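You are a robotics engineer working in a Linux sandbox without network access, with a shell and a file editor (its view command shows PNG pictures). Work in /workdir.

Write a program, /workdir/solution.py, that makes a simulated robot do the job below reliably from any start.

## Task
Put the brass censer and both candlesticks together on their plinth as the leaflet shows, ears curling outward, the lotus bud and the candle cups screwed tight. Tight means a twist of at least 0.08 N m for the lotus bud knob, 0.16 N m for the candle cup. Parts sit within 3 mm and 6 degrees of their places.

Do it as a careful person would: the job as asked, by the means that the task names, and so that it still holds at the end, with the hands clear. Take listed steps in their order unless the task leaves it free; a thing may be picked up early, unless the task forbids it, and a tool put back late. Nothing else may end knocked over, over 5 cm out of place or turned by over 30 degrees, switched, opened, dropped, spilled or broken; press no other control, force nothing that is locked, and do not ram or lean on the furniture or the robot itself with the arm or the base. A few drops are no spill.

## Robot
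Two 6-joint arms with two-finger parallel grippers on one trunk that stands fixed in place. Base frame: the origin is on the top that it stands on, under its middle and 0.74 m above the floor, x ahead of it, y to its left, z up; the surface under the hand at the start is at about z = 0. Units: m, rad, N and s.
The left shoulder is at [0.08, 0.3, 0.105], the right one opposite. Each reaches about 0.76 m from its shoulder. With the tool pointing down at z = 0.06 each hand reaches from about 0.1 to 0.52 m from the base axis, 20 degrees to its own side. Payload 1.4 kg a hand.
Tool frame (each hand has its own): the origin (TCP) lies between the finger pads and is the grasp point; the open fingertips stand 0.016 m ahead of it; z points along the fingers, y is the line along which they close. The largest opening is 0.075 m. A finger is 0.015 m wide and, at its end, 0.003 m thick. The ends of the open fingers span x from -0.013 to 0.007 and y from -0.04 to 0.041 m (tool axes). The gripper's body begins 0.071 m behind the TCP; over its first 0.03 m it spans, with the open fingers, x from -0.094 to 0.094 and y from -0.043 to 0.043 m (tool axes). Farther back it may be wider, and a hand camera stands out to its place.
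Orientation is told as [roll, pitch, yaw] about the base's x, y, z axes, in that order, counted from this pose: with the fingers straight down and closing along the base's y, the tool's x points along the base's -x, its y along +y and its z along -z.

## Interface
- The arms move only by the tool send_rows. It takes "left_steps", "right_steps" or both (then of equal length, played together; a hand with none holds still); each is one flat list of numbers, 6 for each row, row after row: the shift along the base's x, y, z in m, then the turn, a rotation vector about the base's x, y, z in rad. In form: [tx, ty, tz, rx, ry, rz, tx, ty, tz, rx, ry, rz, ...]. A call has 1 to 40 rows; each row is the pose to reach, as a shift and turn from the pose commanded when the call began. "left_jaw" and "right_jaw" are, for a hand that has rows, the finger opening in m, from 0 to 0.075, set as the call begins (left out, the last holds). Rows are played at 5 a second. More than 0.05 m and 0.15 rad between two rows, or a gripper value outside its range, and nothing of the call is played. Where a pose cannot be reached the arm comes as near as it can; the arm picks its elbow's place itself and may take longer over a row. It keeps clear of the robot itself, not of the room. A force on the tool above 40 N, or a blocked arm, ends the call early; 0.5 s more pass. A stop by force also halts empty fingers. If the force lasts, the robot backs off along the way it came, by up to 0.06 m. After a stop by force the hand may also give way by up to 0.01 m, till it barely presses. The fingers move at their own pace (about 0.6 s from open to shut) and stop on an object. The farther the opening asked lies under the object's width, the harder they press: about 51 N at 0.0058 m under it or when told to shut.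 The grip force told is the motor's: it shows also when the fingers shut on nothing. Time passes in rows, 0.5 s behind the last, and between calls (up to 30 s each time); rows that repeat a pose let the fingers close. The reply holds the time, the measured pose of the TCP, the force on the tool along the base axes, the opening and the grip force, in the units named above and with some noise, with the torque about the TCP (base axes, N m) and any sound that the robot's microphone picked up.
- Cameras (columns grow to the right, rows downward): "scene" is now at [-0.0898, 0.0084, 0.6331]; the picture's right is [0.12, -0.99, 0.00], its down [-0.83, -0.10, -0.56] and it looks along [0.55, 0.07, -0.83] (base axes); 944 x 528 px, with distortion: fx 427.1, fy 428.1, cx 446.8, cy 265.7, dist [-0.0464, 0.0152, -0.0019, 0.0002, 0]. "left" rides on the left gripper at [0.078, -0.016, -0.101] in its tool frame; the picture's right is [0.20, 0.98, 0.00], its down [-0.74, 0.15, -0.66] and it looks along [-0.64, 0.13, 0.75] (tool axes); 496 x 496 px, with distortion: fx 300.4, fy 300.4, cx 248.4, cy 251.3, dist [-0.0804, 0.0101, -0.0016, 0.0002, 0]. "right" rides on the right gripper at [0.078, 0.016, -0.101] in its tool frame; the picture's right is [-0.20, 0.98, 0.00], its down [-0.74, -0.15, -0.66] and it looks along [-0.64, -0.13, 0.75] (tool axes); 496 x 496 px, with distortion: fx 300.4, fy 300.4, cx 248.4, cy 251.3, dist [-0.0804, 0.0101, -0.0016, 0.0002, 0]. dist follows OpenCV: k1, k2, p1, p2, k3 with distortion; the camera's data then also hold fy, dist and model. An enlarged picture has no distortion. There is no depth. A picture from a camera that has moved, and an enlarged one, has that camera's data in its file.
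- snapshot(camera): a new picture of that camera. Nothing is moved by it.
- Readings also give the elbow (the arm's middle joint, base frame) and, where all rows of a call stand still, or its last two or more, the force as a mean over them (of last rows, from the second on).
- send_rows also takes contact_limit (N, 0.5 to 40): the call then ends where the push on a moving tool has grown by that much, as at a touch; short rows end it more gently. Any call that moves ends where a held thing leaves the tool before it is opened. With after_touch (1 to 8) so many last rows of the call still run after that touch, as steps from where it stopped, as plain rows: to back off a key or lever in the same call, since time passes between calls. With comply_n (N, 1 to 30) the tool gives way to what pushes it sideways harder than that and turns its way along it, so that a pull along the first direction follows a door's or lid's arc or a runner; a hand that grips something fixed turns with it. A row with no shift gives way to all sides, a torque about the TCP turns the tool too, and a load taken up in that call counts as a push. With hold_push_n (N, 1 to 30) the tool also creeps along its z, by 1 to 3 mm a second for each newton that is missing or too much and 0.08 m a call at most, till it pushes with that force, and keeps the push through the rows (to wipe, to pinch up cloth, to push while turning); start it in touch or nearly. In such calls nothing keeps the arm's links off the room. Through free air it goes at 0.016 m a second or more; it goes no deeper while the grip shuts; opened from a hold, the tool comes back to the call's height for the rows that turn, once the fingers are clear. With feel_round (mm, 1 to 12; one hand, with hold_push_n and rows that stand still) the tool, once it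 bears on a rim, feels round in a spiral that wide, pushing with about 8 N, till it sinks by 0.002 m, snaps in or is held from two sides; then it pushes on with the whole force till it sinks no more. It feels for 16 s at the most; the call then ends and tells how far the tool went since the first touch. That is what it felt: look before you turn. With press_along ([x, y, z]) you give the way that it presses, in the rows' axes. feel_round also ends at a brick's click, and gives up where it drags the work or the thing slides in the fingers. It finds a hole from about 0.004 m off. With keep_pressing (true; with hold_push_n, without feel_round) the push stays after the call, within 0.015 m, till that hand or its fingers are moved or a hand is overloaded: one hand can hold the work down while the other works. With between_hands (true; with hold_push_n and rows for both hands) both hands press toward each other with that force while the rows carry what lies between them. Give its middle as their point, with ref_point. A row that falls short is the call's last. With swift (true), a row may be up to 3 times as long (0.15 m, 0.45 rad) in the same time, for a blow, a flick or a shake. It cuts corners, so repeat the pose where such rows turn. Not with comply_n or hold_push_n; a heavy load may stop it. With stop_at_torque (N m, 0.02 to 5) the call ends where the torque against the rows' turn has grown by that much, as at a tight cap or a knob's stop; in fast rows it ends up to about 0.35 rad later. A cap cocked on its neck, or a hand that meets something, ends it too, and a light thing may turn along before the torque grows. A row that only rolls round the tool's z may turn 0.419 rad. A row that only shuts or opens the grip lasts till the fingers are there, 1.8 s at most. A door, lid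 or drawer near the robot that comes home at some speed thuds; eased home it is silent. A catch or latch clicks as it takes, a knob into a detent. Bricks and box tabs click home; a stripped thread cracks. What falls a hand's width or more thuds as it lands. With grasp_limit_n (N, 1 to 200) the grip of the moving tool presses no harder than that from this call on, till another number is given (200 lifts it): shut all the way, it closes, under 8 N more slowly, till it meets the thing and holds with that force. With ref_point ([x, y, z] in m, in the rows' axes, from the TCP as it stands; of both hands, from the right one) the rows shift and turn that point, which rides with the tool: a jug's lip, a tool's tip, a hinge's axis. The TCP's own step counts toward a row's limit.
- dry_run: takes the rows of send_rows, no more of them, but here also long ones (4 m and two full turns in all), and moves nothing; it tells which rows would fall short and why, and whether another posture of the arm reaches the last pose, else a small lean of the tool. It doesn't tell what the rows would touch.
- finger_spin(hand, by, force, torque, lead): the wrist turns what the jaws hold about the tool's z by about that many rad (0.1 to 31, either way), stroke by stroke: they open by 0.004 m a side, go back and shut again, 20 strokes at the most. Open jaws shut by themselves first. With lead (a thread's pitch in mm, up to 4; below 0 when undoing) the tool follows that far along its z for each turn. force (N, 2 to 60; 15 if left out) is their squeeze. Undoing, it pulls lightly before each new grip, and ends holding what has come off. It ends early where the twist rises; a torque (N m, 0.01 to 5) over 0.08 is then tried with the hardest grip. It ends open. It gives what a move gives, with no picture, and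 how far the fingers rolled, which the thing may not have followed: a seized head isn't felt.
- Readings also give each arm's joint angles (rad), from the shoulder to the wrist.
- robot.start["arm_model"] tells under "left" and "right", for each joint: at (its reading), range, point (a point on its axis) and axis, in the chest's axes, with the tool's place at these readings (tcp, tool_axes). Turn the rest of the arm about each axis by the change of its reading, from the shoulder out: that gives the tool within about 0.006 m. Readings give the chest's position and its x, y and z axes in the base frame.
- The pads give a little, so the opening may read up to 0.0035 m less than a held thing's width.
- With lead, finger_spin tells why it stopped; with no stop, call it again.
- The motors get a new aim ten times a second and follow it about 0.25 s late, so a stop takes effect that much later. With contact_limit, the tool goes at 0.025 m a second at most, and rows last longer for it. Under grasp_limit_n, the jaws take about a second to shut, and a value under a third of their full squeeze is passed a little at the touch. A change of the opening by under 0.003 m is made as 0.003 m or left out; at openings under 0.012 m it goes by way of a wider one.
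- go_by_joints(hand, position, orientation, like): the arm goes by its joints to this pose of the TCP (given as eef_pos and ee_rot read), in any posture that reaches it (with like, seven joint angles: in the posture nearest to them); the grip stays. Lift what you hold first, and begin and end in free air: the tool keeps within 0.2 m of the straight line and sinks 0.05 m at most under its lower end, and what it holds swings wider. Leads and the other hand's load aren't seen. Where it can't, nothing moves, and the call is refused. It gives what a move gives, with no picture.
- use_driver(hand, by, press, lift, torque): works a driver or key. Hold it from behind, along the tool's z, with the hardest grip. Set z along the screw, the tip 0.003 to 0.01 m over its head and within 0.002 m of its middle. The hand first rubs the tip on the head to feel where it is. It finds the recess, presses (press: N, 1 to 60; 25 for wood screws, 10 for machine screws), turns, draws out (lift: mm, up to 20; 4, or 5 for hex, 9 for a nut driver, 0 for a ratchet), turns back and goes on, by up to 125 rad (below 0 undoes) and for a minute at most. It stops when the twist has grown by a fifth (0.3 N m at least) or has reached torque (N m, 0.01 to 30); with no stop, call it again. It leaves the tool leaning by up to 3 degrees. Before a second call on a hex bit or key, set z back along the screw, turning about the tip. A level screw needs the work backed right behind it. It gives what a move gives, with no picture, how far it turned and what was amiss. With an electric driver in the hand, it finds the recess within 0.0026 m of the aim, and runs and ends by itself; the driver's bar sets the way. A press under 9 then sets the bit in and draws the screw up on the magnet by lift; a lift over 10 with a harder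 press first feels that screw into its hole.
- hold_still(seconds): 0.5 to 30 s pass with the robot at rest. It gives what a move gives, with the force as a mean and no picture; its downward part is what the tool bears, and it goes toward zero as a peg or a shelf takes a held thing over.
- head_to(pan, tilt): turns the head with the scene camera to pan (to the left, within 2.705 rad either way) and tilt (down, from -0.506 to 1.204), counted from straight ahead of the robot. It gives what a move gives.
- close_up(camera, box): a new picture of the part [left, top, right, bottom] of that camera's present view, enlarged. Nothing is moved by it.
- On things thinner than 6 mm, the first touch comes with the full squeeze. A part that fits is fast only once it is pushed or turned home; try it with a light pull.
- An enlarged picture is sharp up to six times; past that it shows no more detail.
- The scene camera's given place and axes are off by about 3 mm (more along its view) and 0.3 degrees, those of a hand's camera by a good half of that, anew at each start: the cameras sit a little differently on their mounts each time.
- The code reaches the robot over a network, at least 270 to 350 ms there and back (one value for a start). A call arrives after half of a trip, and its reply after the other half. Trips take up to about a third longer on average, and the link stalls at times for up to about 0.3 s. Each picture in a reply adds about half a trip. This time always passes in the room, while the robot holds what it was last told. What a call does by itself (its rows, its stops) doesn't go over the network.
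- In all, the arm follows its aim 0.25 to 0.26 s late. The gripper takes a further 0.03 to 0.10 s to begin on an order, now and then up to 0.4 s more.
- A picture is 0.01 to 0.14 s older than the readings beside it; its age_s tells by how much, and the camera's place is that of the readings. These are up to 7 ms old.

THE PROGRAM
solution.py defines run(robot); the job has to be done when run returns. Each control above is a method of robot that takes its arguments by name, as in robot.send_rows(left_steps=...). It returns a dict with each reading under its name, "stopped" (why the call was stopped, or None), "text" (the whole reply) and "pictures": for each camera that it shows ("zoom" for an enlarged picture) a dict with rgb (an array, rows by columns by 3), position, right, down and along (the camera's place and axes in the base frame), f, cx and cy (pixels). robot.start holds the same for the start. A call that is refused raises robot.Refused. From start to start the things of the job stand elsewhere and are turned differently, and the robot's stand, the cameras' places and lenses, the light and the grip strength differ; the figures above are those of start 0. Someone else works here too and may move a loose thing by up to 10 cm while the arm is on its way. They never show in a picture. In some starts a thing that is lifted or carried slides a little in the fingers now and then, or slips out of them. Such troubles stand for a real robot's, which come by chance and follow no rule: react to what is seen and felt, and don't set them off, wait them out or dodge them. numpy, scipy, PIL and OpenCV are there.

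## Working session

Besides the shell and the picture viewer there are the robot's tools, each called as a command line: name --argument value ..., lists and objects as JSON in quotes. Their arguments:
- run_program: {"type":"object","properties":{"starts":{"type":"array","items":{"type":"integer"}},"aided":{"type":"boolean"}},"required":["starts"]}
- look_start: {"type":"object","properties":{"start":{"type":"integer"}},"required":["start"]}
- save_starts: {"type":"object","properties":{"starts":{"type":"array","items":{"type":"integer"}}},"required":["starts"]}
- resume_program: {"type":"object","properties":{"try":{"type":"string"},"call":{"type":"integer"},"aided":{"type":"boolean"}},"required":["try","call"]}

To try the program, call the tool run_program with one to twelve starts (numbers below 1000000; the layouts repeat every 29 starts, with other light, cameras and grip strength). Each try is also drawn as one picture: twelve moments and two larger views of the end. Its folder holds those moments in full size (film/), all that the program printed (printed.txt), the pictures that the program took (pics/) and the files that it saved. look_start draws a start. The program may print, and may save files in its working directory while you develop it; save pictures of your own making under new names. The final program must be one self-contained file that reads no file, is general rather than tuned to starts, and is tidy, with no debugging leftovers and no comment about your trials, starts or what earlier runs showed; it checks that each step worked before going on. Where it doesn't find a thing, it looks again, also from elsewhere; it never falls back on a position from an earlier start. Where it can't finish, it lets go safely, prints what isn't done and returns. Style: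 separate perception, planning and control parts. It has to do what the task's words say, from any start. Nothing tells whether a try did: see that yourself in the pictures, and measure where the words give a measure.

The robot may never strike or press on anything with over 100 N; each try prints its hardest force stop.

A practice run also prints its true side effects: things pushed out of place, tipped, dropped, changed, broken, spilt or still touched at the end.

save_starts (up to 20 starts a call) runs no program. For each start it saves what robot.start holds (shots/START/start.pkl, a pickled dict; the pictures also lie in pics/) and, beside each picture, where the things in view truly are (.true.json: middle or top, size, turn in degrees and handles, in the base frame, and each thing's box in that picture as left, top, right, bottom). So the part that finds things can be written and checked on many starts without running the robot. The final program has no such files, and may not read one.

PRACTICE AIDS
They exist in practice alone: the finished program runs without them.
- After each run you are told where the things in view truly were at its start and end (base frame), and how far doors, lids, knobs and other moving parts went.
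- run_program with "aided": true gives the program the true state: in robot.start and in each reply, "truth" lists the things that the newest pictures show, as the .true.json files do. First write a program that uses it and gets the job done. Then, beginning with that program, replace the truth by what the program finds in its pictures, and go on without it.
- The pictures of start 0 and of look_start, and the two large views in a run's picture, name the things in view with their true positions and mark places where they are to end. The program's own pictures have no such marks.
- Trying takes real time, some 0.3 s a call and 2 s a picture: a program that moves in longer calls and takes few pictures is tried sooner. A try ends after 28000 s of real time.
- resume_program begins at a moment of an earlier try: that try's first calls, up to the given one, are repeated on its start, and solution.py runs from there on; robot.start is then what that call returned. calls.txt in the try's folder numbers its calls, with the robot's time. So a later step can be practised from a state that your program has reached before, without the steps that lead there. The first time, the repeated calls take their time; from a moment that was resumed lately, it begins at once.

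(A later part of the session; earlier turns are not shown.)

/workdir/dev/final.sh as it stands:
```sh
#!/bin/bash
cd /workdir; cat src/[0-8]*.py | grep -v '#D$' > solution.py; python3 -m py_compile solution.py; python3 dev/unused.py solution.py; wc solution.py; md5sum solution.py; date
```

run_program --starts '[116,117,119,120,121,123,124,125,128,131]' --aided true

```text
start 116: the program ran to its end; ended at 2125 s after 1157 calls; force stops 0; side effects: none; picture: runs/033_start116/film.png
truly, at the start (base frame, m): altar plinth middle [0.258, -0.02, 0.013], turned -12.0 degrees; censer stand middle [0.333, 0.228, 0.028], turned -26.0 degrees; censer bowl middle [0.136, 0.492, 0.038], turned 87.0 degrees; censer ear middle [0.241, -0.176, 0.048], turned -89.0 degrees; censer ear middle [0.286, -0.176, 0.048], turned -89.0 degrees; censer lid middle [0.286, -0.295, 0.022], turned 179.0 degrees; candlestick foot middle [0.364, 0.338, 0.074], turned -110.0 degrees; fluted stem middle [0.266, 0.534, 0.025], turned 1.0 degrees; drip pan middle [0.442, 0.466, 0.008], turned 101.0 degrees; candlestick foot middle [0.422, 0.123, 0.074], turned 23.0 degrees; drip pan middle [0.424, -0.419, 0.008], turned 66.0 degrees; plain neck middle [0.47, -0.305, 0.019], turned 178.0 degrees; lotus bud knob middle [0.526, -0.255, 0.013], turned 107.0 degrees; candle cup middle [0.182, 0.21, 0.017], turned 177.0 degrees; candle cup middle [0.419, -0.195, 0.017], turned -109.0 degrees; ear block middle [0.264, -0.166, 0.013], turned -89.0 degrees
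truly, at the end (base frame, m): altar plinth middle [0.258, -0.02, 0.013], turned -12.0 degrees; censer stand middle [0.258, -0.018, 0.048], turned -12.0 degrees; censer bowl middle [0.258, -0.018, 0.103], turned -12.0 degrees; censer ear middle [0.323, -0.032, 0.139], turned -12.0 degrees; censer ear middle [0.193, -0.004, 0.139], turned 168.0 degrees; censer lid middle [0.259, -0.018, 0.155], turned -150.0 degrees; candlestick foot middle [0.13, 0.007, 0.094], turned 19.0 degrees; fluted stem middle [0.13, 0.006, 0.081], turned 83.0 degrees; drip pan middle [0.13, 0.006, 0.114], turned -147.0 degrees; plain neck middle [0.13, 0.006, 0.141], turned 5.0 degrees; candlestick foot middle [0.388, -0.045, 0.094], turned 68.0 degrees; fluted stem middle [0.388, -0.045, 0.081], turned 168.0 degrees; drip pan middle [0.388, -0.045, 0.114], turned 81.0 degrees; plain neck middle [0.388, -0.045, 0.141], turned 118.0 degrees; lotus bud knob middle [0.259, -0.018, 0.188], turned -107.0 degrees; candle cup middle [0.13, 0.007, 0.177], turned 37.0 degrees
The censer and both candlesticks are assembled on the plinth.

start 117: the program ran to its end; ended at 2404 s after 1299 calls; force stops 0; side effects: none; picture: runs/033_start117/film.png
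truly, at the start (base frame, m): altar plinth middle [0.283, -0.154, 0.013], turned -76.0 degrees; censer stand middle [0.455, -0.142, 0.028], turned -59.0 degrees; censer bowl middle [0.249, 0.156, 0.038], turned 103.0 degrees; censer ear middle [0.267, -0.422, 0.048], turned -94.0 degrees; censer ear middle [0.312, -0.425, 0.048], turned -94.0 degrees; censer lid middle [0.142, -0.41, 0.022], turned -168.0 degrees; candlestick foot middle [0.444, 0.252, 0.074], turned 80.0 degrees; fluted stem middle [0.18, 0.286, 0.025], turned -172.0 degrees; drip pan middle [0.394, 0.129, 0.008], turned 65.0 degrees; plain neck middle [0.518, 0.143, 0.019], turned 166.0 degrees; candlestick foot middle [0.455, -0.249, 0.074], turned -95.0 degrees; fluted stem middle [0.161, -0.622, 0.025], turned 150.0 degrees; drip pan middle [0.42, -0.472, 0.008], turned -30.0 degrees; plain neck middle [0.328, -0.568, 0.019], turned 159.0 degrees; lotus bud knob middle [0.167, -0.512, 0.013], turned -56.0 degrees; candle cup middle [0.26, 0.266, 0.017], turned 31.0 degrees
truly, at the end (base frame, m): altar plinth middle [0.282, -0.154, 0.013], turned -76.0 degrees; censer stand middle [0.282, -0.153, 0.048], turned -77.0 degrees; censer bowl middle [0.281, -0.153, 0.103], turned 103.0 degrees; censer ear middle [0.266, -0.089, 0.139], turned 103.0 degrees; censer ear middle [0.297, -0.218, 0.139], turned -77.0 degrees; censer lid middle [0.281, -0.153, 0.155], turned -43.0 degrees; candlestick foot middle [0.25, -0.026, 0.094], turned 52.0 degrees; fluted stem middle [0.314, -0.282, 0.081], turned -165.0 degrees; drip pan middle [0.251, -0.026, 0.114], turned 66.0 degrees; plain neck middle [0.251, -0.026, 0.141], turned 167.0 degrees; candlestick foot middle [0.314, -0.281, 0.094], turned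 -28.0 degrees; fluted stem middle [0.25, -0.027, 0.081], turned -28.0 degrees; drip pan middle [0.314, -0.282, 0.114], turned 111.0 degrees; plain neck middle [0.314, -0.282, 0.141], turned -74.0 degrees; lotus bud knob middle [0.281, -0.153, 0.188], turned -73.0 degrees; candle cup middle [0.25, -0.026, 0.177], turned 171.0 degrees
The censer and both candlesticks are assembled on the plinth.

start 119: the program ran to its end; ended at 2058 s after 1120 calls; force stops 0; side effects: none; picture: runs/033_start119/film.png
truly, at the start (base frame, m): altar plinth middle [0.307, -0.052, 0.013], turned -89.0 degrees; censer stand middle [0.421, 0.016, 0.028], turned 98.0 degrees; censer bowl middle [0.39, 0.205, 0.038], turned 179.0 degrees; censer ear middle [0.266, -0.326, 0.048], turned -64.0 degrees; censer ear middle [0.306, -0.306, 0.048], turned -64.0 degrees; candlestick foot middle [0.149, 0.037, 0.074], turned 52.0 degrees; drip pan middle [0.332, 0.342, 0.008], turned -180.0 degrees; plain neck middle [0.22, 0.193, 0.019], turned 117.0 degrees; candlestick foot middle [0.434, -0.144, 0.074], turned -107.0 degrees; fluted stem middle [0.147, -0.132, 0.025], turned -84.0 degrees; drip pan middle [0.39, -0.327, 0.008], turned -92.0 degrees; plain neck middle [0.471, -0.48, 0.019], turned -150.0 degrees; lotus bud knob middle [0.158, -0.313, 0.013], turned -56.0 degrees; candle cup middle [0.333, 0.426, 0.017], turned 115.0 degrees; candle cup middle [0.54, -0.27, 0.017], turned -4.0 degrees; ear block middle [0.281, -0.307, 0.013], turned -64.0 degrees
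truly, at the end (base frame, m): altar plinth middle [0.307, -0.052, 0.013], turned -89.0 degrees; censer stand middle [0.306, -0.052, 0.048], turned 91.0 degrees; censer bowl middle [0.305, -0.052, 0.103], turned 91.0 degrees; censer ear middle [0.304, 0.015, 0.139], turned 91.0 degrees; censer ear middle [0.306, -0.118, 0.139], turned -89.0 degrees; censer lid middle [0.306, -0.052, 0.155], turned 82.0 degrees; candlestick foot middle [0.303, 0.08, 0.094], turned 148.0 degrees; fluted stem middle [0.303, 0.081, 0.081], turned -40.0 degrees; drip pan middle [0.303, 0.081, 0.114], turned 34.0 degrees; plain neck middle [0.303, 0.081, 0.141], turned -29.0 degrees; candlestick foot middle [0.309, -0.185, 0.094], turned 32.0 degrees; fluted stem middle [0.309, -0.185, 0.081], turned -125.0 degrees; drip pan middle [0.309, -0.185, 0.114], turned -148.0 degrees; plain neck middle [0.309, -0.185, 0.141], turned -146.0 degrees; lotus bud knob middle [0.306, -0.052, 0.188], turned 113.0 degrees; candle cup middle [0.303, 0.08, 0.177], turned -30.0 degrees
The censer and both candlesticks are assembled on the plinth.

start 120: the program ran to its end; ended at 2208 s after 1246 calls; force stops 0; side effects: none; picture: runs/033_start120/film.png
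truly, at the start (base frame, m): altar plinth middle [0.31, 0.167, 0.013], turned -88.0 degrees; censer stand middle [0.419, 0.175, 0.028], turned -92.0 degrees; censer bowl middle [0.471, 0.605, 0.038], turned 2.0 degrees; censer ear middle [0.246, -0.132, 0.048], turned -100.0 degrees; censer ear middle [0.29, -0.14, 0.048], turned -100.0 degrees; censer lid middle [0.401, -0.083, 0.022], turned -82.0 degrees; candlestick foot middle [0.417, 0.413, 0.074], turned 11.0 degrees; fluted stem middle [0.105, 0.624, 0.025], turned 57.0 degrees; drip pan middle [0.221, 0.446, 0.008], turned -137.0 degrees; plain neck middle [0.261, 0.582, 0.019], turned 97.0 degrees; candlestick foot middle [0.431, 0.061, 0.074], turned -2.0 degrees; fluted stem middle [0.083, -0.085, 0.025], turned -57.0 degrees; drip pan middle [0.3, -0.235, 0.008], turned -105.0 degrees; plain neck middle [0.513, -0.157, 0.019], turned -44.0 degrees; lotus bud knob middle [0.205, -0.339, 0.013], turned -65.0 degrees; candle cup middle [0.2, 0.568, 0.017], turned 109.0 degrees
truly, at the end (base frame, m): altar plinth middle [0.31, 0.168, 0.013], turned -88.0 degrees; censer stand middle [0.31, 0.169, 0.048], turned -88.0 degrees; censer bowl middle [0.31, 0.169, 0.103], turned -89.0 degrees; censer ear middle [0.309, 0.235, 0.139], turned 91.0 degrees; censer ear middle [0.311, 0.102, 0.139], turned -89.0 degrees; censer lid middle [0.31, 0.17, 0.155], turned -161.0 degrees; candlestick foot middle [0.306, 0.3, 0.094], turned -150.0 degrees; fluted stem middle [0.314, 0.036, 0.081], turned 80.0 degrees; drip pan middle [0.314, 0.036, 0.114], turned -98.0 degrees; plain neck middle [0.306, 0.3, 0.141], turned -109.0 degrees; candlestick foot middle [0.313, 0.036, 0.094], turned 152.0 degrees; fluted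 stem middle [0.306, 0.3, 0.081], turned -81.0 degrees; drip pan middle [0.306, 0.3, 0.114], turned 159.0 degrees; plain neck middle [0.314, 0.036, 0.141], turned 174.0 degrees; lotus bud knob middle [0.31, 0.17, 0.188], turned 43.0 degrees; candle cup middle [0.306, 0.3, 0.177], turned -84.0 degrees
The censer and both candlesticks are assembled on the plinth.

start 121: the program ran to its end; ended at 2189 s after 1202 calls; force stops 0; side effects: none; picture: runs/033_start121/film.png
truly, at the start (base frame, m): altar plinth middle [0.275, -0.112, 0.013], turned -86.0 degrees; censer stand middle [0.415, -0.209, 0.028], turned 32.0 degrees; censer bowl middle [0.33, 0.378, 0.038], turned -65.0 degrees; censer ear middle [0.258, -0.369, 0.048], turned -74.0 degrees; censer ear middle [0.301, -0.356, 0.048], turned -74.0 degrees; censer lid middle [0.331, -0.689, 0.022], turned -137.0 degrees; candlestick foot middle [0.328, 0.132, 0.074], turned -121.0 degrees; fluted stem middle [0.052, 0.152, 0.025], turned 11.0 degrees; drip pan middle [0.499, 0.165, 0.008], turned -24.0 degrees; plain neck middle [0.372, -0.057, 0.019], turned 167.0 degrees; candlestick foot middle [0.123, -0.418, 0.074], turned 31.0 degrees; drip pan middle [0.545, -0.437, 0.008], turned -37.0 degrees; plain neck middle [0.157, -0.22, 0.019], turned -12.0 degrees; candle cup middle [0.451, 0.299, 0.017], turned 113.0 degrees; candle cup middle [0.407, -0.479, 0.017], turned -103.0 degrees; ear block middle [0.277, -0.353, 0.013], turned -74.0 degrees
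truly, at the end (base frame, m): altar plinth middle [0.274, -0.112, 0.013], turned -86.0 degrees; censer stand middle [0.273, -0.111, 0.048], turned 94.0 degrees; censer bowl middle [0.273, -0.111, 0.103], turned -87.0 degrees; censer ear middle [0.27, -0.044, 0.139], turned 93.0 degrees; censer ear middle [0.276, -0.177, 0.139], turned -87.0 degrees; censer lid middle [0.273, -0.111, 0.155], turned -144.0 degrees; candlestick foot middle [0.264, 0.02, 0.094], turned -21.0 degrees; fluted stem middle [0.283, -0.242, 0.081], turned 164.0 degrees; drip pan middle [0.264, 0.02, 0.114], turned -148.0 degrees; plain neck middle [0.284, -0.242, 0.141], turned -41.0 degrees; candlestick foot middle [0.283, -0.243, 0.094], turned -12.0 degrees; fluted stem middle [0.264, 0.02, 0.081], turned -139.0 degrees; drip pan middle [0.283, -0.242, 0.114], turned -122.0 degrees; plain neck middle [0.264, 0.02, 0.141], turned -60.0 degrees; lotus bud knob middle [0.273, -0.111, 0.188], turned 130.0 degrees; candle cup middle [0.264, 0.02, 0.177], turned 7.0 degrees
The censer and both candlesticks are assembled on the plinth.

start 123: the program ran to its end; ended at 2123 s after 1134 calls; force stops 0; side effects: none; picture: runs/033_start123/film.png
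truly, at the start (base frame, m): altar plinth middle [0.29, -0.23, 0.013], turned -90.0 degrees; censer stand middle [0.418, -0.295, 0.028], turned 72.0 degrees; censer bowl middle [0.137, 0.111, 0.038], turned 131.0 degrees; censer ear middle [0.273, -0.521, 0.048], turned -71.0 degrees; censer lid middle [0.274, -0.711, 0.022], turned -96.0 degrees; candlestick foot middle [0.421, -0.07, 0.074], turned 160.0 degrees; fluted stem middle [0.498, 0.022, 0.025], turned -169.0 degrees; drip pan middle [0.29, 0.072, 0.008], turned 155.0 degrees; plain neck middle [0.396, 0.075, 0.019], turned 28.0 degrees; candlestick foot middle [0.149, -0.161, 0.074], turned 55.0 degrees; fluted stem middle [0.365, -0.601, 0.025], turned 0.0 degrees; drip pan middle [0.031, -0.44, 0.008], turned -158.0 degrees; plain neck middle [0.484, -0.534, 0.019], turned 27.0 degrees; lotus bud knob middle [0.122, -0.487, 0.013], turned 41.0 degrees; candle cup middle [0.38, 0.233, 0.017], turned -150.0 degrees; candle cup middle [0.43, -0.465, 0.017], turned 160.0 degrees
truly, at the end (base frame, m): altar plinth middle [0.29, -0.23, 0.013], turned -90.0 degrees; censer stand middle [0.289, -0.23, 0.048], turned 90.0 degrees; censer bowl middle [0.288, -0.23, 0.103], turned 89.0 degrees; censer ear middle [0.289, -0.164, 0.139], turned 89.0 degrees; censer ear middle [0.287, -0.297, 0.139], turned -91.0 degrees; censer lid middle [0.288, -0.23, 0.155], turned -105.0 degrees; candlestick foot middle [0.291, -0.098, 0.094], turned -24.0 degrees; fluted stem middle [0.291, -0.099, 0.081], turned -10.0 degrees; drip pan middle [0.289, -0.361, 0.114], turned -44.0 degrees; plain neck middle [0.291, -0.098, 0.141], turned 157.0 degrees; candlestick foot middle [0.289, -0.361, 0.094], turned 170.0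 degrees; fluted stem middle [0.289, -0.361, 0.081], turned -94.0 degrees; drip pan middle [0.291, -0.098, 0.114], turned -72.0 degrees; plain neck middle [0.289, -0.361, 0.141], turned -97.0 degrees; lotus bud knob middle [0.288, -0.23, 0.188], turned 145.0 degrees; candle cup middle [0.291, -0.098, 0.177], turned -22.0 degrees
The censer and both candlesticks are assembled on the plinth.

start 124: the program ran to its end; ended at 2156 s after 1197 calls; force stops 0; side effects: none; picture: runs/033_start124/film.png
truly, at the start (base frame, m): altar plinth middle [0.221, -0.093, 0.013], turned -91.0 degrees; censer stand middle [0.338, -0.157, 0.028], turned -88.0 degrees; censer bowl middle [0.164, 0.176, 0.038], turned 28.0 degrees; censer ear middle [0.251, -0.388, 0.048], turned -103.0 degrees; censer ear middle [0.295, -0.399, 0.048], turned -103.0 degrees; censer lid middle [0.292, -0.484, 0.022], turned -28.0 degrees; candlestick foot middle [0.454, -0.085, 0.074], turned -123.0 degrees; fluted stem middle [0.27, 0.364, 0.025], turned 57.0 degrees; drip pan middle [0.502, 0.233, 0.008], turned 94.0 degrees; plain neck middle [0.537, 0.152, 0.019], turned -112.0 degrees; candlestick foot middle [0.356, -0.282, 0.074], turned -170.0 degrees; fluted stem middle [0.406, -0.622, 0.025], turned 138.0 degrees; drip pan middle [0.457, -0.28, 0.008], turned -85.0 degrees; plain neck middle [0.132, -0.481, 0.019], turned 170.0 degrees; lotus bud knob middle [0.47, -0.199, 0.012], turned -110.0 degrees; candle cup middle [0.365, 0.16, 0.017], turned -93.0 degrees
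truly, at the end (base frame, m): altar plinth middle [0.22, -0.093, 0.013], turned -91.0 degrees; censer stand middle [0.219, -0.094, 0.048], turned -91.0 degrees; censer bowl middle [0.219, -0.094, 0.103], turned 90.0 degrees; censer ear middle [0.219, -0.028, 0.139], turned 90.0 degrees; censer ear middle [0.218, -0.161, 0.139], turned -90.0 degrees; censer lid middle [0.219, -0.094, 0.155], turned 57.0 degrees; candlestick foot middle [0.222, 0.038, 0.094], turned -8.0 degrees; fluted stem middle [0.223, 0.038, 0.081], turned -157.0 degrees; drip pan middle [0.223, 0.038, 0.114], turned -29.0 degrees; plain neck middle [0.223, 0.038, 0.141], turned 153.0 degrees; candlestick foot middle [0.217, -0.226, 0.094], turned 71.0 degrees; fluted stem middle [0.217, -0.225, 0.081], turned 49.0 degrees; drip pan middle [0.217, -0.225, 0.114], turned -180.0 degrees; plain neck middle [0.217, -0.225, 0.141], turned 170.0 degrees; lotus bud knob middle [0.219, -0.094, 0.188], turned -148.0 degrees; candle cup middle [0.222, 0.038, 0.177], turned 180.0 degrees
The censer and both candlesticks are assembled on the plinth.

start 125: the program ran to its end; ended at 2062 s after 1109 calls; force stops 0; side effects: none; picture: runs/033_start125/film.png
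truly, at the start (base frame, m): altar plinth middle [0.272, 0.0, 0.013], turned -90.0 degrees; censer stand middle [0.453, 0.013, 0.028], turned -133.0 degrees; censer bowl middle [0.225, 0.308, 0.038], turned -78.0 degrees; censer ear middle [0.295, -0.25, 0.048], turned -79.0 degrees; censer ear middle [0.339, -0.242, 0.048], turned -79.0 degrees; censer lid middle [0.172, -0.434, 0.022], turned -85.0 degrees; candlestick foot middle [0.147, 0.038, 0.074], turned -80.0 degrees; drip pan middle [0.543, 0.396, 0.008], turned -103.0 degrees; plain neck middle [0.358, 0.313, 0.019], turned 87.0 degrees; candlestick foot middle [0.401, -0.336, 0.074], turned -142.0 degrees; fluted stem middle [0.113, -0.16, 0.025], turned -70.0 degrees; drip pan middle [0.557, -0.367, 0.008], turned 107.0 degrees; plain neck middle [0.381, -0.157, 0.019], turned -63.0 degrees; candle cup middle [0.426, 0.423, 0.017], turned 80.0 degrees; candle cup middle [0.479, -0.235, 0.017], turned -40.0 degrees; ear block middle [0.315, -0.236, 0.013], turned -79.0 degrees
truly, at the end (base frame, m): altar plinth middle [0.272, 0.0, 0.013], turned -90.0 degrees; censer stand middle [0.272, 0.0, 0.048], turned -90.0 degrees; censer bowl middle [0.271, 0.0, 0.103], turned -91.0 degrees; censer ear middle [0.271, -0.067, 0.139], turned -91.0 degrees; censer ear middle [0.272, 0.066, 0.139], turned 89.0 degrees; censer lid middle [0.271, 0.0, 0.155], turned -102.0 degrees; candlestick foot middle [0.274, 0.132, 0.094], turned 22.0 degrees; fluted stem middle [0.274, 0.132, 0.081], turned 3.0 degrees; drip pan middle [0.274, 0.132, 0.114], turned 134.0 degrees; plain neck middle [0.274, 0.132, 0.141], turned -50.0 degrees; candlestick foot middle [0.274, -0.132, 0.094], turned 86.0 degrees; fluted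 stem middle [0.274, -0.133, 0.081], turned -156.0 degrees; drip pan middle [0.273, -0.133, 0.114], turned -1.0 degrees; plain neck middle [0.274, -0.133, 0.141], turned 120.0 degrees; lotus bud knob middle [0.271, 0.0, 0.188], turned 112.0 degrees; candle cup middle [0.274, 0.132, 0.177], turned -41.0 degrees
The censer and both candlesticks are assembled on the plinth.

start 128: the program ran to its end; ended at 2216 s after 1291 calls; force stops 0; side effects: none; picture: runs/033_start128/film.png
truly, at the start (base frame, m): altar plinth middle [0.271, 0.053, 0.013], turned -94.0 degrees; censer stand middle [0.407, 0.056, 0.028], turned 156.0 degrees; censer bowl middle [0.323, 0.367, 0.038], turned -58.0 degrees; censer ear middle [0.331, -0.197, 0.048], turned -88.0 degrees; censer ear middle [0.376, -0.196, 0.048], turned -88.0 degrees; censer lid middle [0.356, -0.382, 0.022], turned 164.0 degrees; candlestick foot middle [0.565, 0.339, 0.074], turned -121.0 degrees; drip pan middle [0.449, 0.171, 0.008], turned -29.0 degrees; plain neck middle [0.185, 0.588, 0.019], turned -123.0 degrees; candlestick foot middle [0.11, 0.087, 0.074], turned -159.0 degrees; fluted stem middle [0.056, -0.137, 0.025], turned 3.0 degrees; drip pan middle [0.461, -0.231, 0.008], turned -30.0 degrees; plain neck middle [0.334, -0.281, 0.019], turned 170.0 degrees; lotus bud knob middle [0.409, -0.08, 0.013], turned -23.0 degrees; candle cup middle [0.447, 0.512, 0.017], turned -87.0 degrees; candle cup middle [0.333, -0.457, 0.017], turned -71.0 degrees
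truly, at the end (base frame, m): altar plinth middle [0.271, 0.053, 0.013], turned -94.0 degrees; censer stand middle [0.271, 0.053, 0.048], turned 86.0 degrees; censer bowl middle [0.271, 0.052, 0.103], turned -94.0 degrees; censer ear middle [0.276, 0.119, 0.139], turned 86.0 degrees; censer ear middle [0.266, -0.014, 0.139], turned -94.0 degrees; censer lid middle [0.271, 0.052, 0.155], turned 160.0 degrees; candlestick foot middle [0.261, -0.08, 0.094], turned -57.0 degrees; fluted stem middle [0.279, 0.185, 0.081], turned -161.0 degrees; drip pan middle [0.279, 0.185, 0.114], turned 164.0 degrees; plain neck middle [0.279, 0.185, 0.141], turned -33.0 degrees; candlestick foot middle [0.279, 0.185, 0.094], turned 121.0 degrees; fluted stem middle [0.262, -0.08, 0.081], turned 143.0 degrees; drip pan middle [0.262, -0.08, 0.114], turned 169.0 degrees; plain neck middle [0.262, -0.08, 0.141], turned 8.0 degrees; lotus bud knob middle [0.271, 0.052, 0.188], turned 172.0 degrees; candle cup middle [0.279, 0.185, 0.177], turned 76.0 degrees
The censer and both candlesticks are assembled on the plinth.

start 131: the program ran to its end; ended at 2248 s after 1159 calls; force stops 0; side effects: none; picture: runs/033_start131/film.png
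truly, at the start (base frame, m): altar plinth middle [0.267, 0.161, 0.013], turned -88.0 degrees; censer stand middle [0.421, 0.165, 0.028], turned 149.0 degrees; censer bowl middle [0.193, 0.446, 0.038], turned 81.0 degrees; censer ear middle [0.261, -0.103, 0.048], turned -116.0 degrees; censer ear middle [0.302, -0.122, 0.048], turned -116.0 degrees; censer lid middle [0.097, -0.097, 0.022], turned 175.0 degrees; candlestick foot middle [0.429, 0.275, 0.074], turned 4.0 degrees; fluted stem middle [0.112, 0.591, 0.025], turned -42.0 degrees; drip pan middle [0.384, 0.414, 0.008], turned 90.0 degrees; plain neck middle [0.214, 0.575, 0.019], turned 143.0 degrees; candlestick foot middle [0.436, 0.036, 0.074], turned 96.0 degrees; fluted stem middle [0.139, 0.037, 0.025], turned 95.0 degrees; drip pan middle [0.45, -0.077, 0.008], turned -36.0 degrees; plain neck middle [0.253, -0.329, 0.019], turned -178.0 degrees; lotus bud knob middle [0.438, -0.193, 0.013], turned -60.0 degrees; candle cup middle [0.428, 0.52, 0.017], turned -110.0 degrees
truly, at the end (base frame, m): altar plinth middle [0.267, 0.161, 0.013], turned -88.0 degrees; censer stand middle [0.266, 0.162, 0.048], turned 91.0 degrees; censer bowl middle [0.267, 0.162, 0.103], turned -89.0 degrees; censer ear middle [0.265, 0.229, 0.139], turned 91.0 degrees; censer ear middle [0.269, 0.096, 0.139], turned -89.0 degrees; censer lid middle [0.266, 0.163, 0.155], turned -13.0 degrees; candlestick foot middle [0.262, 0.292, 0.094], turned -11.0 degrees; fluted stem middle [0.262, 0.292, 0.081], turned -178.0 degrees; drip pan middle [0.262, 0.292, 0.114], turned 17.0 degrees; plain neck middle [0.262, 0.292, 0.141], turned 52.0 degrees; candlestick foot middle [0.27, 0.03, 0.094], turned -171.0 degrees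; fluted stem middle [0.27, 0.031, 0.081], turned 22.0 degrees; drip pan middle [0.27, 0.031, 0.114], turned -122.0 degrees; plain neck middle [0.27, 0.031, 0.141], turned -160.0 degrees; lotus bud knob middle [0.266, 0.163, 0.188], turned 5.0 degrees; candle cup middle [0.263, 0.292, 0.177], turned -140.0 degrees
The censer and both candlesticks are assembled on the plinth.
```

```bash
cd /workdir; cp solution.py /tmp/sol_033.py; rm -rf dev/src_033; cp -r src dev/src_033; for s in 116 117 119 120 121 123 124 125 128 131; do echo "== $s"; grep -E "TROUBLE|SET DOWN|HANDOVER|SLID|END|left the tool|square" runs/033_start$s/log.txt | cut -c1-110; done
```

```text
== 116
[584 1070s]   square -0.7 0.5 [-0.6, 0.5, -0.1]
[1157 2125s] END [] cpu 131.107887601
== 117
[148 227s] TROUBLE things have been moved
[550 1007s]   square -3.4 1.4 [-0.2, -0.7, 0.7]
[554 1012s]   square -3.7 3.0 [1.5, 0.5, 2.2]
[558 1016s]   square -0.7 0.6 [1.4, 2.6, 2.2]
[1069 1912s] send_rows STOPPED stopped in row 8 (left hand): the held thing left the tool; the commanded pose 
[1070 1912s] TROUBLE the candle cup slipped out of the fingers
[1087 1946s] send_rows STOPPED stopped in row 6 (right hand): the held thing left the tool; the commanded pose
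[1088 1947s] TROUBLE the candle cup slipped out of the fingers
[1118 1997s] HANDOVER 5.6 1 [ 0.365 -0.065  0.259]
[1299 2404s] END [] cpu 141.385031677
== 119
[523 961s]   square -3.6 1.7 [-0.4, 0.5, -0.4]
[527 965s]   square -2.6 2.6 [-0.4, 0.1, -1.6]
[1120 2058s] END [] cpu 144.314562645
== 120
[279 386s] TROUBLE the candlestick foot does not go into its seat
[396 558s] TROUBLE the left arm was stopped: out of reach
[650 1079s]   square -2.2 0.0 [-0.8, -1.3, -0.8]
[654 1084s]   square -2.1 -0.1 [-0.8, 0.1, -0.3]
[658 1088s]   square -2.1 -0.1 [-0.8, 0.6, 0.7]
[662 1092s]   square -1.9 1.3 [-1.0, -1.2, 1.0]
[1246 2207s] END [] cpu 141.14286364
== 121
[552 1002s]   square -1.7 0.4 [1.7, 0.2, 2.5]
[556 1006s]   square -1.6 -0.6 [1.8, -0.4, 1.7]
[560 1010s]   square -1.5 -0.1 [0.1, -0.5, -1.1]
[624 1100s] TROUBLE the fluted stem is not where it was
[1202 2188s] END [] cpu 135.760770944
== 123
[513 958s]   square -1.2 0.1 [0.0, 0.0, 0.6]
[517 963s]   square -1.2 0.1 [-0.2, -0.9, 1.8]
[570 1038s]   square -1.1 0.3 [-2.0, -0.2, 0.8]
[574 1042s]   square -1.1 -0.0 [-1.2, -0.1, 0.3]
[578 1046s]   square -1.0 0.1 [-1.6, -0.1, 0.6]
[582 1050s]   square -1.0 0.2 [-0.7, -0.5, 0.2]
[1134 2123s] END [] cpu 129.170968682
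== 124
[532 953s]   square -2.0 0.3 [-0.4, 0.3, 0.9]
[536 958s]   square -2.6 -0.2 [0.4, 0.5, -0.1]
[540 962s]   square -2.5 1.2 [1.7, 0.5, 0.2]
[544 966s]   square -0.9 -0.0 [1.2, -0.1, 1.2]
[746 1270s] TROUBLE the drip pan is not where it was
[1197 2155s] END [] cpu 131.251478088
== 125
[519 940s]   square -2.1 0.4 [-0.7, -0.7, 0.1]
[523 944s]   square -2.1 0.3 [1.7, 2.4, 2.5]
[527 949s]   square -1.6 1.7 [0.3, -0.1, -0.1]
[1109 2061s] END [] cpu 126.440526003
== 128
[613 1019s]   square -3.1 -0.4 [-1.7, -0.9, 1.1]
[617 1024s]   square -3.5 0.1 [-2.8, -1.6, -1.6]
[621 1029s]   square -3.3 2.8 [-2.1, -0.6, 0.8]
[625 1033s]   square 1.2 -0.2 [0.9, -0.1, 1.2]
[679 1121s]   square 2.1 -1.2 [-1.8, -1.6, -1.7]
[683 1125s]   square 2.3 -0.5 [-1.8, -2.7, -2.0]
[687 1129s]   square 2.2 0.2 [-4.3, -5.2, -2.7]
[691 1134s]   square 2.1 -0.7 [2.1, 5.7, 5.6]
[1291 2215s] END [] cpu 152.809288126
== 131
[512 966s]   square -2.5 1.1 [0.4, 0.8, 0.7]
[516 971s]   square -1.8 0.1 [-2.1, -1.6, -0.8]
[520 976s]   square -2.4 1.7 [-1.6, -0.5, -1.8]
[577 1060s]   square -0.9 0.7 [0.8, 0.2, -0.4]
[1159 2247s] END [] cpu 122.95914073
```

```bash
cd /workdir && ls runs/033_start116 | head -30; ls runs/033_start116/film; cat runs/033_start116/printed.txt | head
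```

```text
calls.txt
ck_1011.pkl
ck_1043.pkl
ck_1154.pkl
ck_126.pkl
ck_144.pkl
ck_168.pkl
ck_182.pkl
ck_210.pkl
ck_224.pkl
ck_248.pkl
ck_262.pkl
ck_285.pkl
ck_300.pkl
ck_324.pkl
ck_340.pkl
ck_370.pkl
ck_506.pkl
ck_521.pkl
ck_548.pkl
ck_564.pkl
ck_593.pkl
ck_608.pkl
ck_649.pkl
ck_667.pkl
ck_691.pkl
ck_706.pkl
ck_732.pkl
ck_746.pkl
ck_768.pkl
00_0s.png
01_136s.png
02_269s.png
03_514s.png
04_746s.png
05_1093s.png
06_1194s.png
07_1376s.png
08_1490s.png
09_1813s.png
10_2061s.png
11_2125s.png
The censer and both candlesticks are assembled on the plinth.
```

```bash
cd /workdir && for s in 128 124 121 123; do echo "== $s"; grep -E "TURN" runs/033_start$s/log.txt | python3 -c "
import sys,re
for l in sys.stdin:
    l=l.replace('np.float64','')
    h=l[:l.index(']')+1]; t=l[l.rindex(']')+1:].strip(); P=eval(l[l.index('TURN')+4:l.rindex(']')+1])
    b=max(P[1:],key=lambda p:p[1]); print(h,'prior',P[0][0],'best',b,'worst',min(p[1] for p in P[1:]),t)
"; done; ls -la --time-style=full-iso runs/033_start117/film.png runs/033_start117/ck_1[0-4]?.pkl | head -3
```

```text
== 128
[536 930s] prior 0.1 best (-3.4, 0.74) worst 0.55 ('truth', -3.0)
[544 946s] prior -3.4 best (-3.4, 0.8) worst 0.7 ('truth', -3.0)
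[616 1019s] prior -3.5 best (-3.0, 0.77) worst 0.72 ('truth', -3.0)
[620 1024s] prior -3.3 best (-2.8, 0.76) worst 0.71 ('truth', -3.0)
[624 1029s] prior -0.5 best (1.2, 0.78) worst 0.69 ('truth', 1.0)
[628 1033s] prior 1.0 best (1.2, 0.78) worst 0.71 ('truth', 1.0)
[651 1066s] prior 0.6 best (0.5, 0.77) worst 0.58 ('truth', 1.0)
[659 1088s] prior 0.5 best (1.9, 0.72) worst 0.6 ('truth', 1.0)
[682 1121s] prior 0.9 best (2.3, 0.67) worst 0.56 ('truth', 1.0)
[686 1125s] prior 1.8 best (2.2, 0.67) worst 0.55 ('truth', 1.0)
[690 1129s] prior 2.4 best (2.1, 0.7) worst 0.58 ('truth', 1.0)
[694 1134s] prior 1.3 best (1.3, 0.67) worst 0.58 ('truth', 0.0)
== 124
[510 912s] prior 0.1 best (-2.0, 0.79) worst 0.58 ('truth', -2.0)
[518 932s] prior -2.0 best (-2.0, 0.7) worst 0.58 ('truth', -2.0)
[535 953s] prior -1.7 best (-2.6, 0.78) worst 0.64 ('truth', -2.0)
[539 958s] prior -2.8 best (-2.5, 0.79) worst 0.65 ('truth', -2.0)
[543 962s] prior -1.3 best (-0.9, 0.77) worst 0.63 ('truth', 0.0)
[547 966s] prior -0.9 best (0.6, 0.77) worst 0.66 ('truth', 1.0)
[571 998s] prior 0.6 best (0.6, 0.77) worst 0.65 ('truth', 1.0)
[581 1017s] prior 0.6 best (0.6, 0.72) worst 0.66 ('truth', 1.0)
== 121
[528 959s] prior 0.7 best (-1.8, 0.77) worst 0.58 ('truth', -2.0)
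[536 977s] prior -1.8 best (-1.7, 0.74) worst 0.62 ('truth', -2.0)
[555 1002s] prior -1.3 best (-1.6, 0.75) worst 0.59 ('truth', -2.0)
[559 1006s] prior -2.3 best (-1.5, 0.72) worst 0.58 ('truth', -2.0)
[563 1010s] prior -1.7 best (-0.5, 0.75) worst 0.61 ('truth', -1.0)
[586 1044s] prior -1.1 best (-1.1, 0.77) worst 0.66 ('truth', -1.0)
[594 1058s] prior -1.1 best (-1.1, 0.68) worst 0.51 ('truth', -1.0)
== 123
[490 917s] prior -0.3 best (-1.1, 0.82) worst 0.64 ('truth', -1.0)
[498 937s] prior -1.1 best (-1.0, 0.76) worst 0.63 ('truth', -1.0)
[516 958s] prior -1.0 best (-1.2, 0.71) worst 0.52 ('truth', -1.0)
[520 963s] prior -1.1 best (-0.2, 0.72) worst 0.56 ('truth', -1.0)
[544 999s] prior -0.8 best (-1.1, 0.78) worst 0.61 ('truth', -1.0)
[552 1016s] prior -1.1 best (-1.1, 0.75) worst 0.63 ('truth', -1.0)
[573 1038s] prior -0.8 best (-1.1, 0.77) worst 0.61 ('truth', -1.0)
[577 1042s] prior -1.1 best (-1.0, 0.77) worst 0.58 ('truth', -1.0)
[581 1046s] prior -1.0 best (-1.0, 0.76) worst 0.58 ('truth', -1.0)
[585 1050s] prior -0.8 best (-1.0, 0.63) worst 0.49 ('truth', -1.0)
-rw-r--r-- 1 agent agent   79998 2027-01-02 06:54:34.915105140 +0000 runs/033_start117/ck_100.pkl
-rw-r--r-- 1 agent agent   82311 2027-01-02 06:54:55.285729125 +0000 runs/033_start117/ck_116.pkl
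-rw-r--r-- 1 agent agent   81907 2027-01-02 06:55:36.668141044 +0000 runs/033_start117/ck_141.pkl
```

View /workdir/runs/033_start117/film.png

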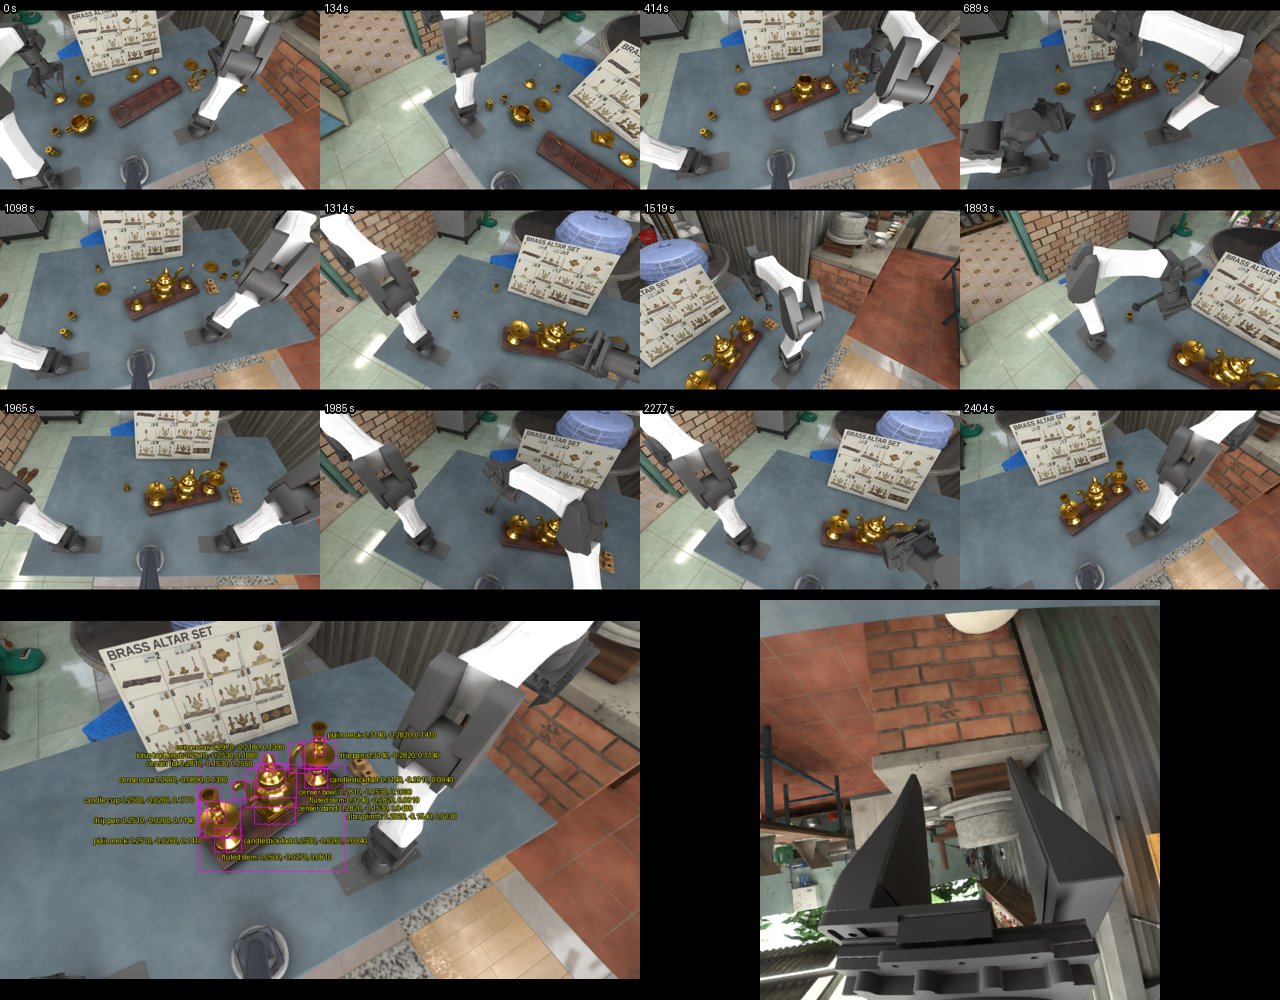

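```bash
cd /workdir && dev/final.sh && cp solution.py /tmp/final_a.py && grep -nE "log\(|keep\(|checkpoint|truth|open\(|pickle|#D|print\(" solution.py; grep -n "#" solution.py | grep -v "====" | cut -c1-100; awk 'length>120' solution.py | wc -l; tail -14 solution.py
```

```text
never read: [('__len__', 1217)]
undefined: set()
  3501  21398 181623 solution.py
74bc601ea0780de53141022b87a40706  solution.py
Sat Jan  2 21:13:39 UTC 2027
3496:        print("The censer and both candlesticks are assembled on the plinth.")
3499:        print(f"Stopped: {trouble}. Not done: {', '.join(job.undone())}.")
36:# Geometry
127:# Models: the arms
291:# Models: the parts and the gripper
602:# Models: the state of the work
806:# Perception: pictures and calibration
1099:# Perception: fitting shapes to outlines
1382:# Perception: finding things
1673:# Planning: ways that keep clear
1861:# Planning: grasps
2102:# Planning: the next move
2348:# Control: talking to the robot
2657:# Control: keeping an eye on things
2686:    # --- Getting to know the robot and the table
2749:    # --- Finding things
2870:    # --- Measuring things
3041:# Control: taking, seating and screwing
3387:# The job
0
                for seat in self.scene.seats if not seat.done]


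def run(robot):
    job = Job(robot)
    try:
        job.lookout.survey()
        job.assemble()
        print("The censer and both candlesticks are assembled on the plinth.")
    except Trouble as trouble:
        job.let_go()
        print(f"Stopped: {trouble}. Not done: {', '.join(job.undone())}.")
```

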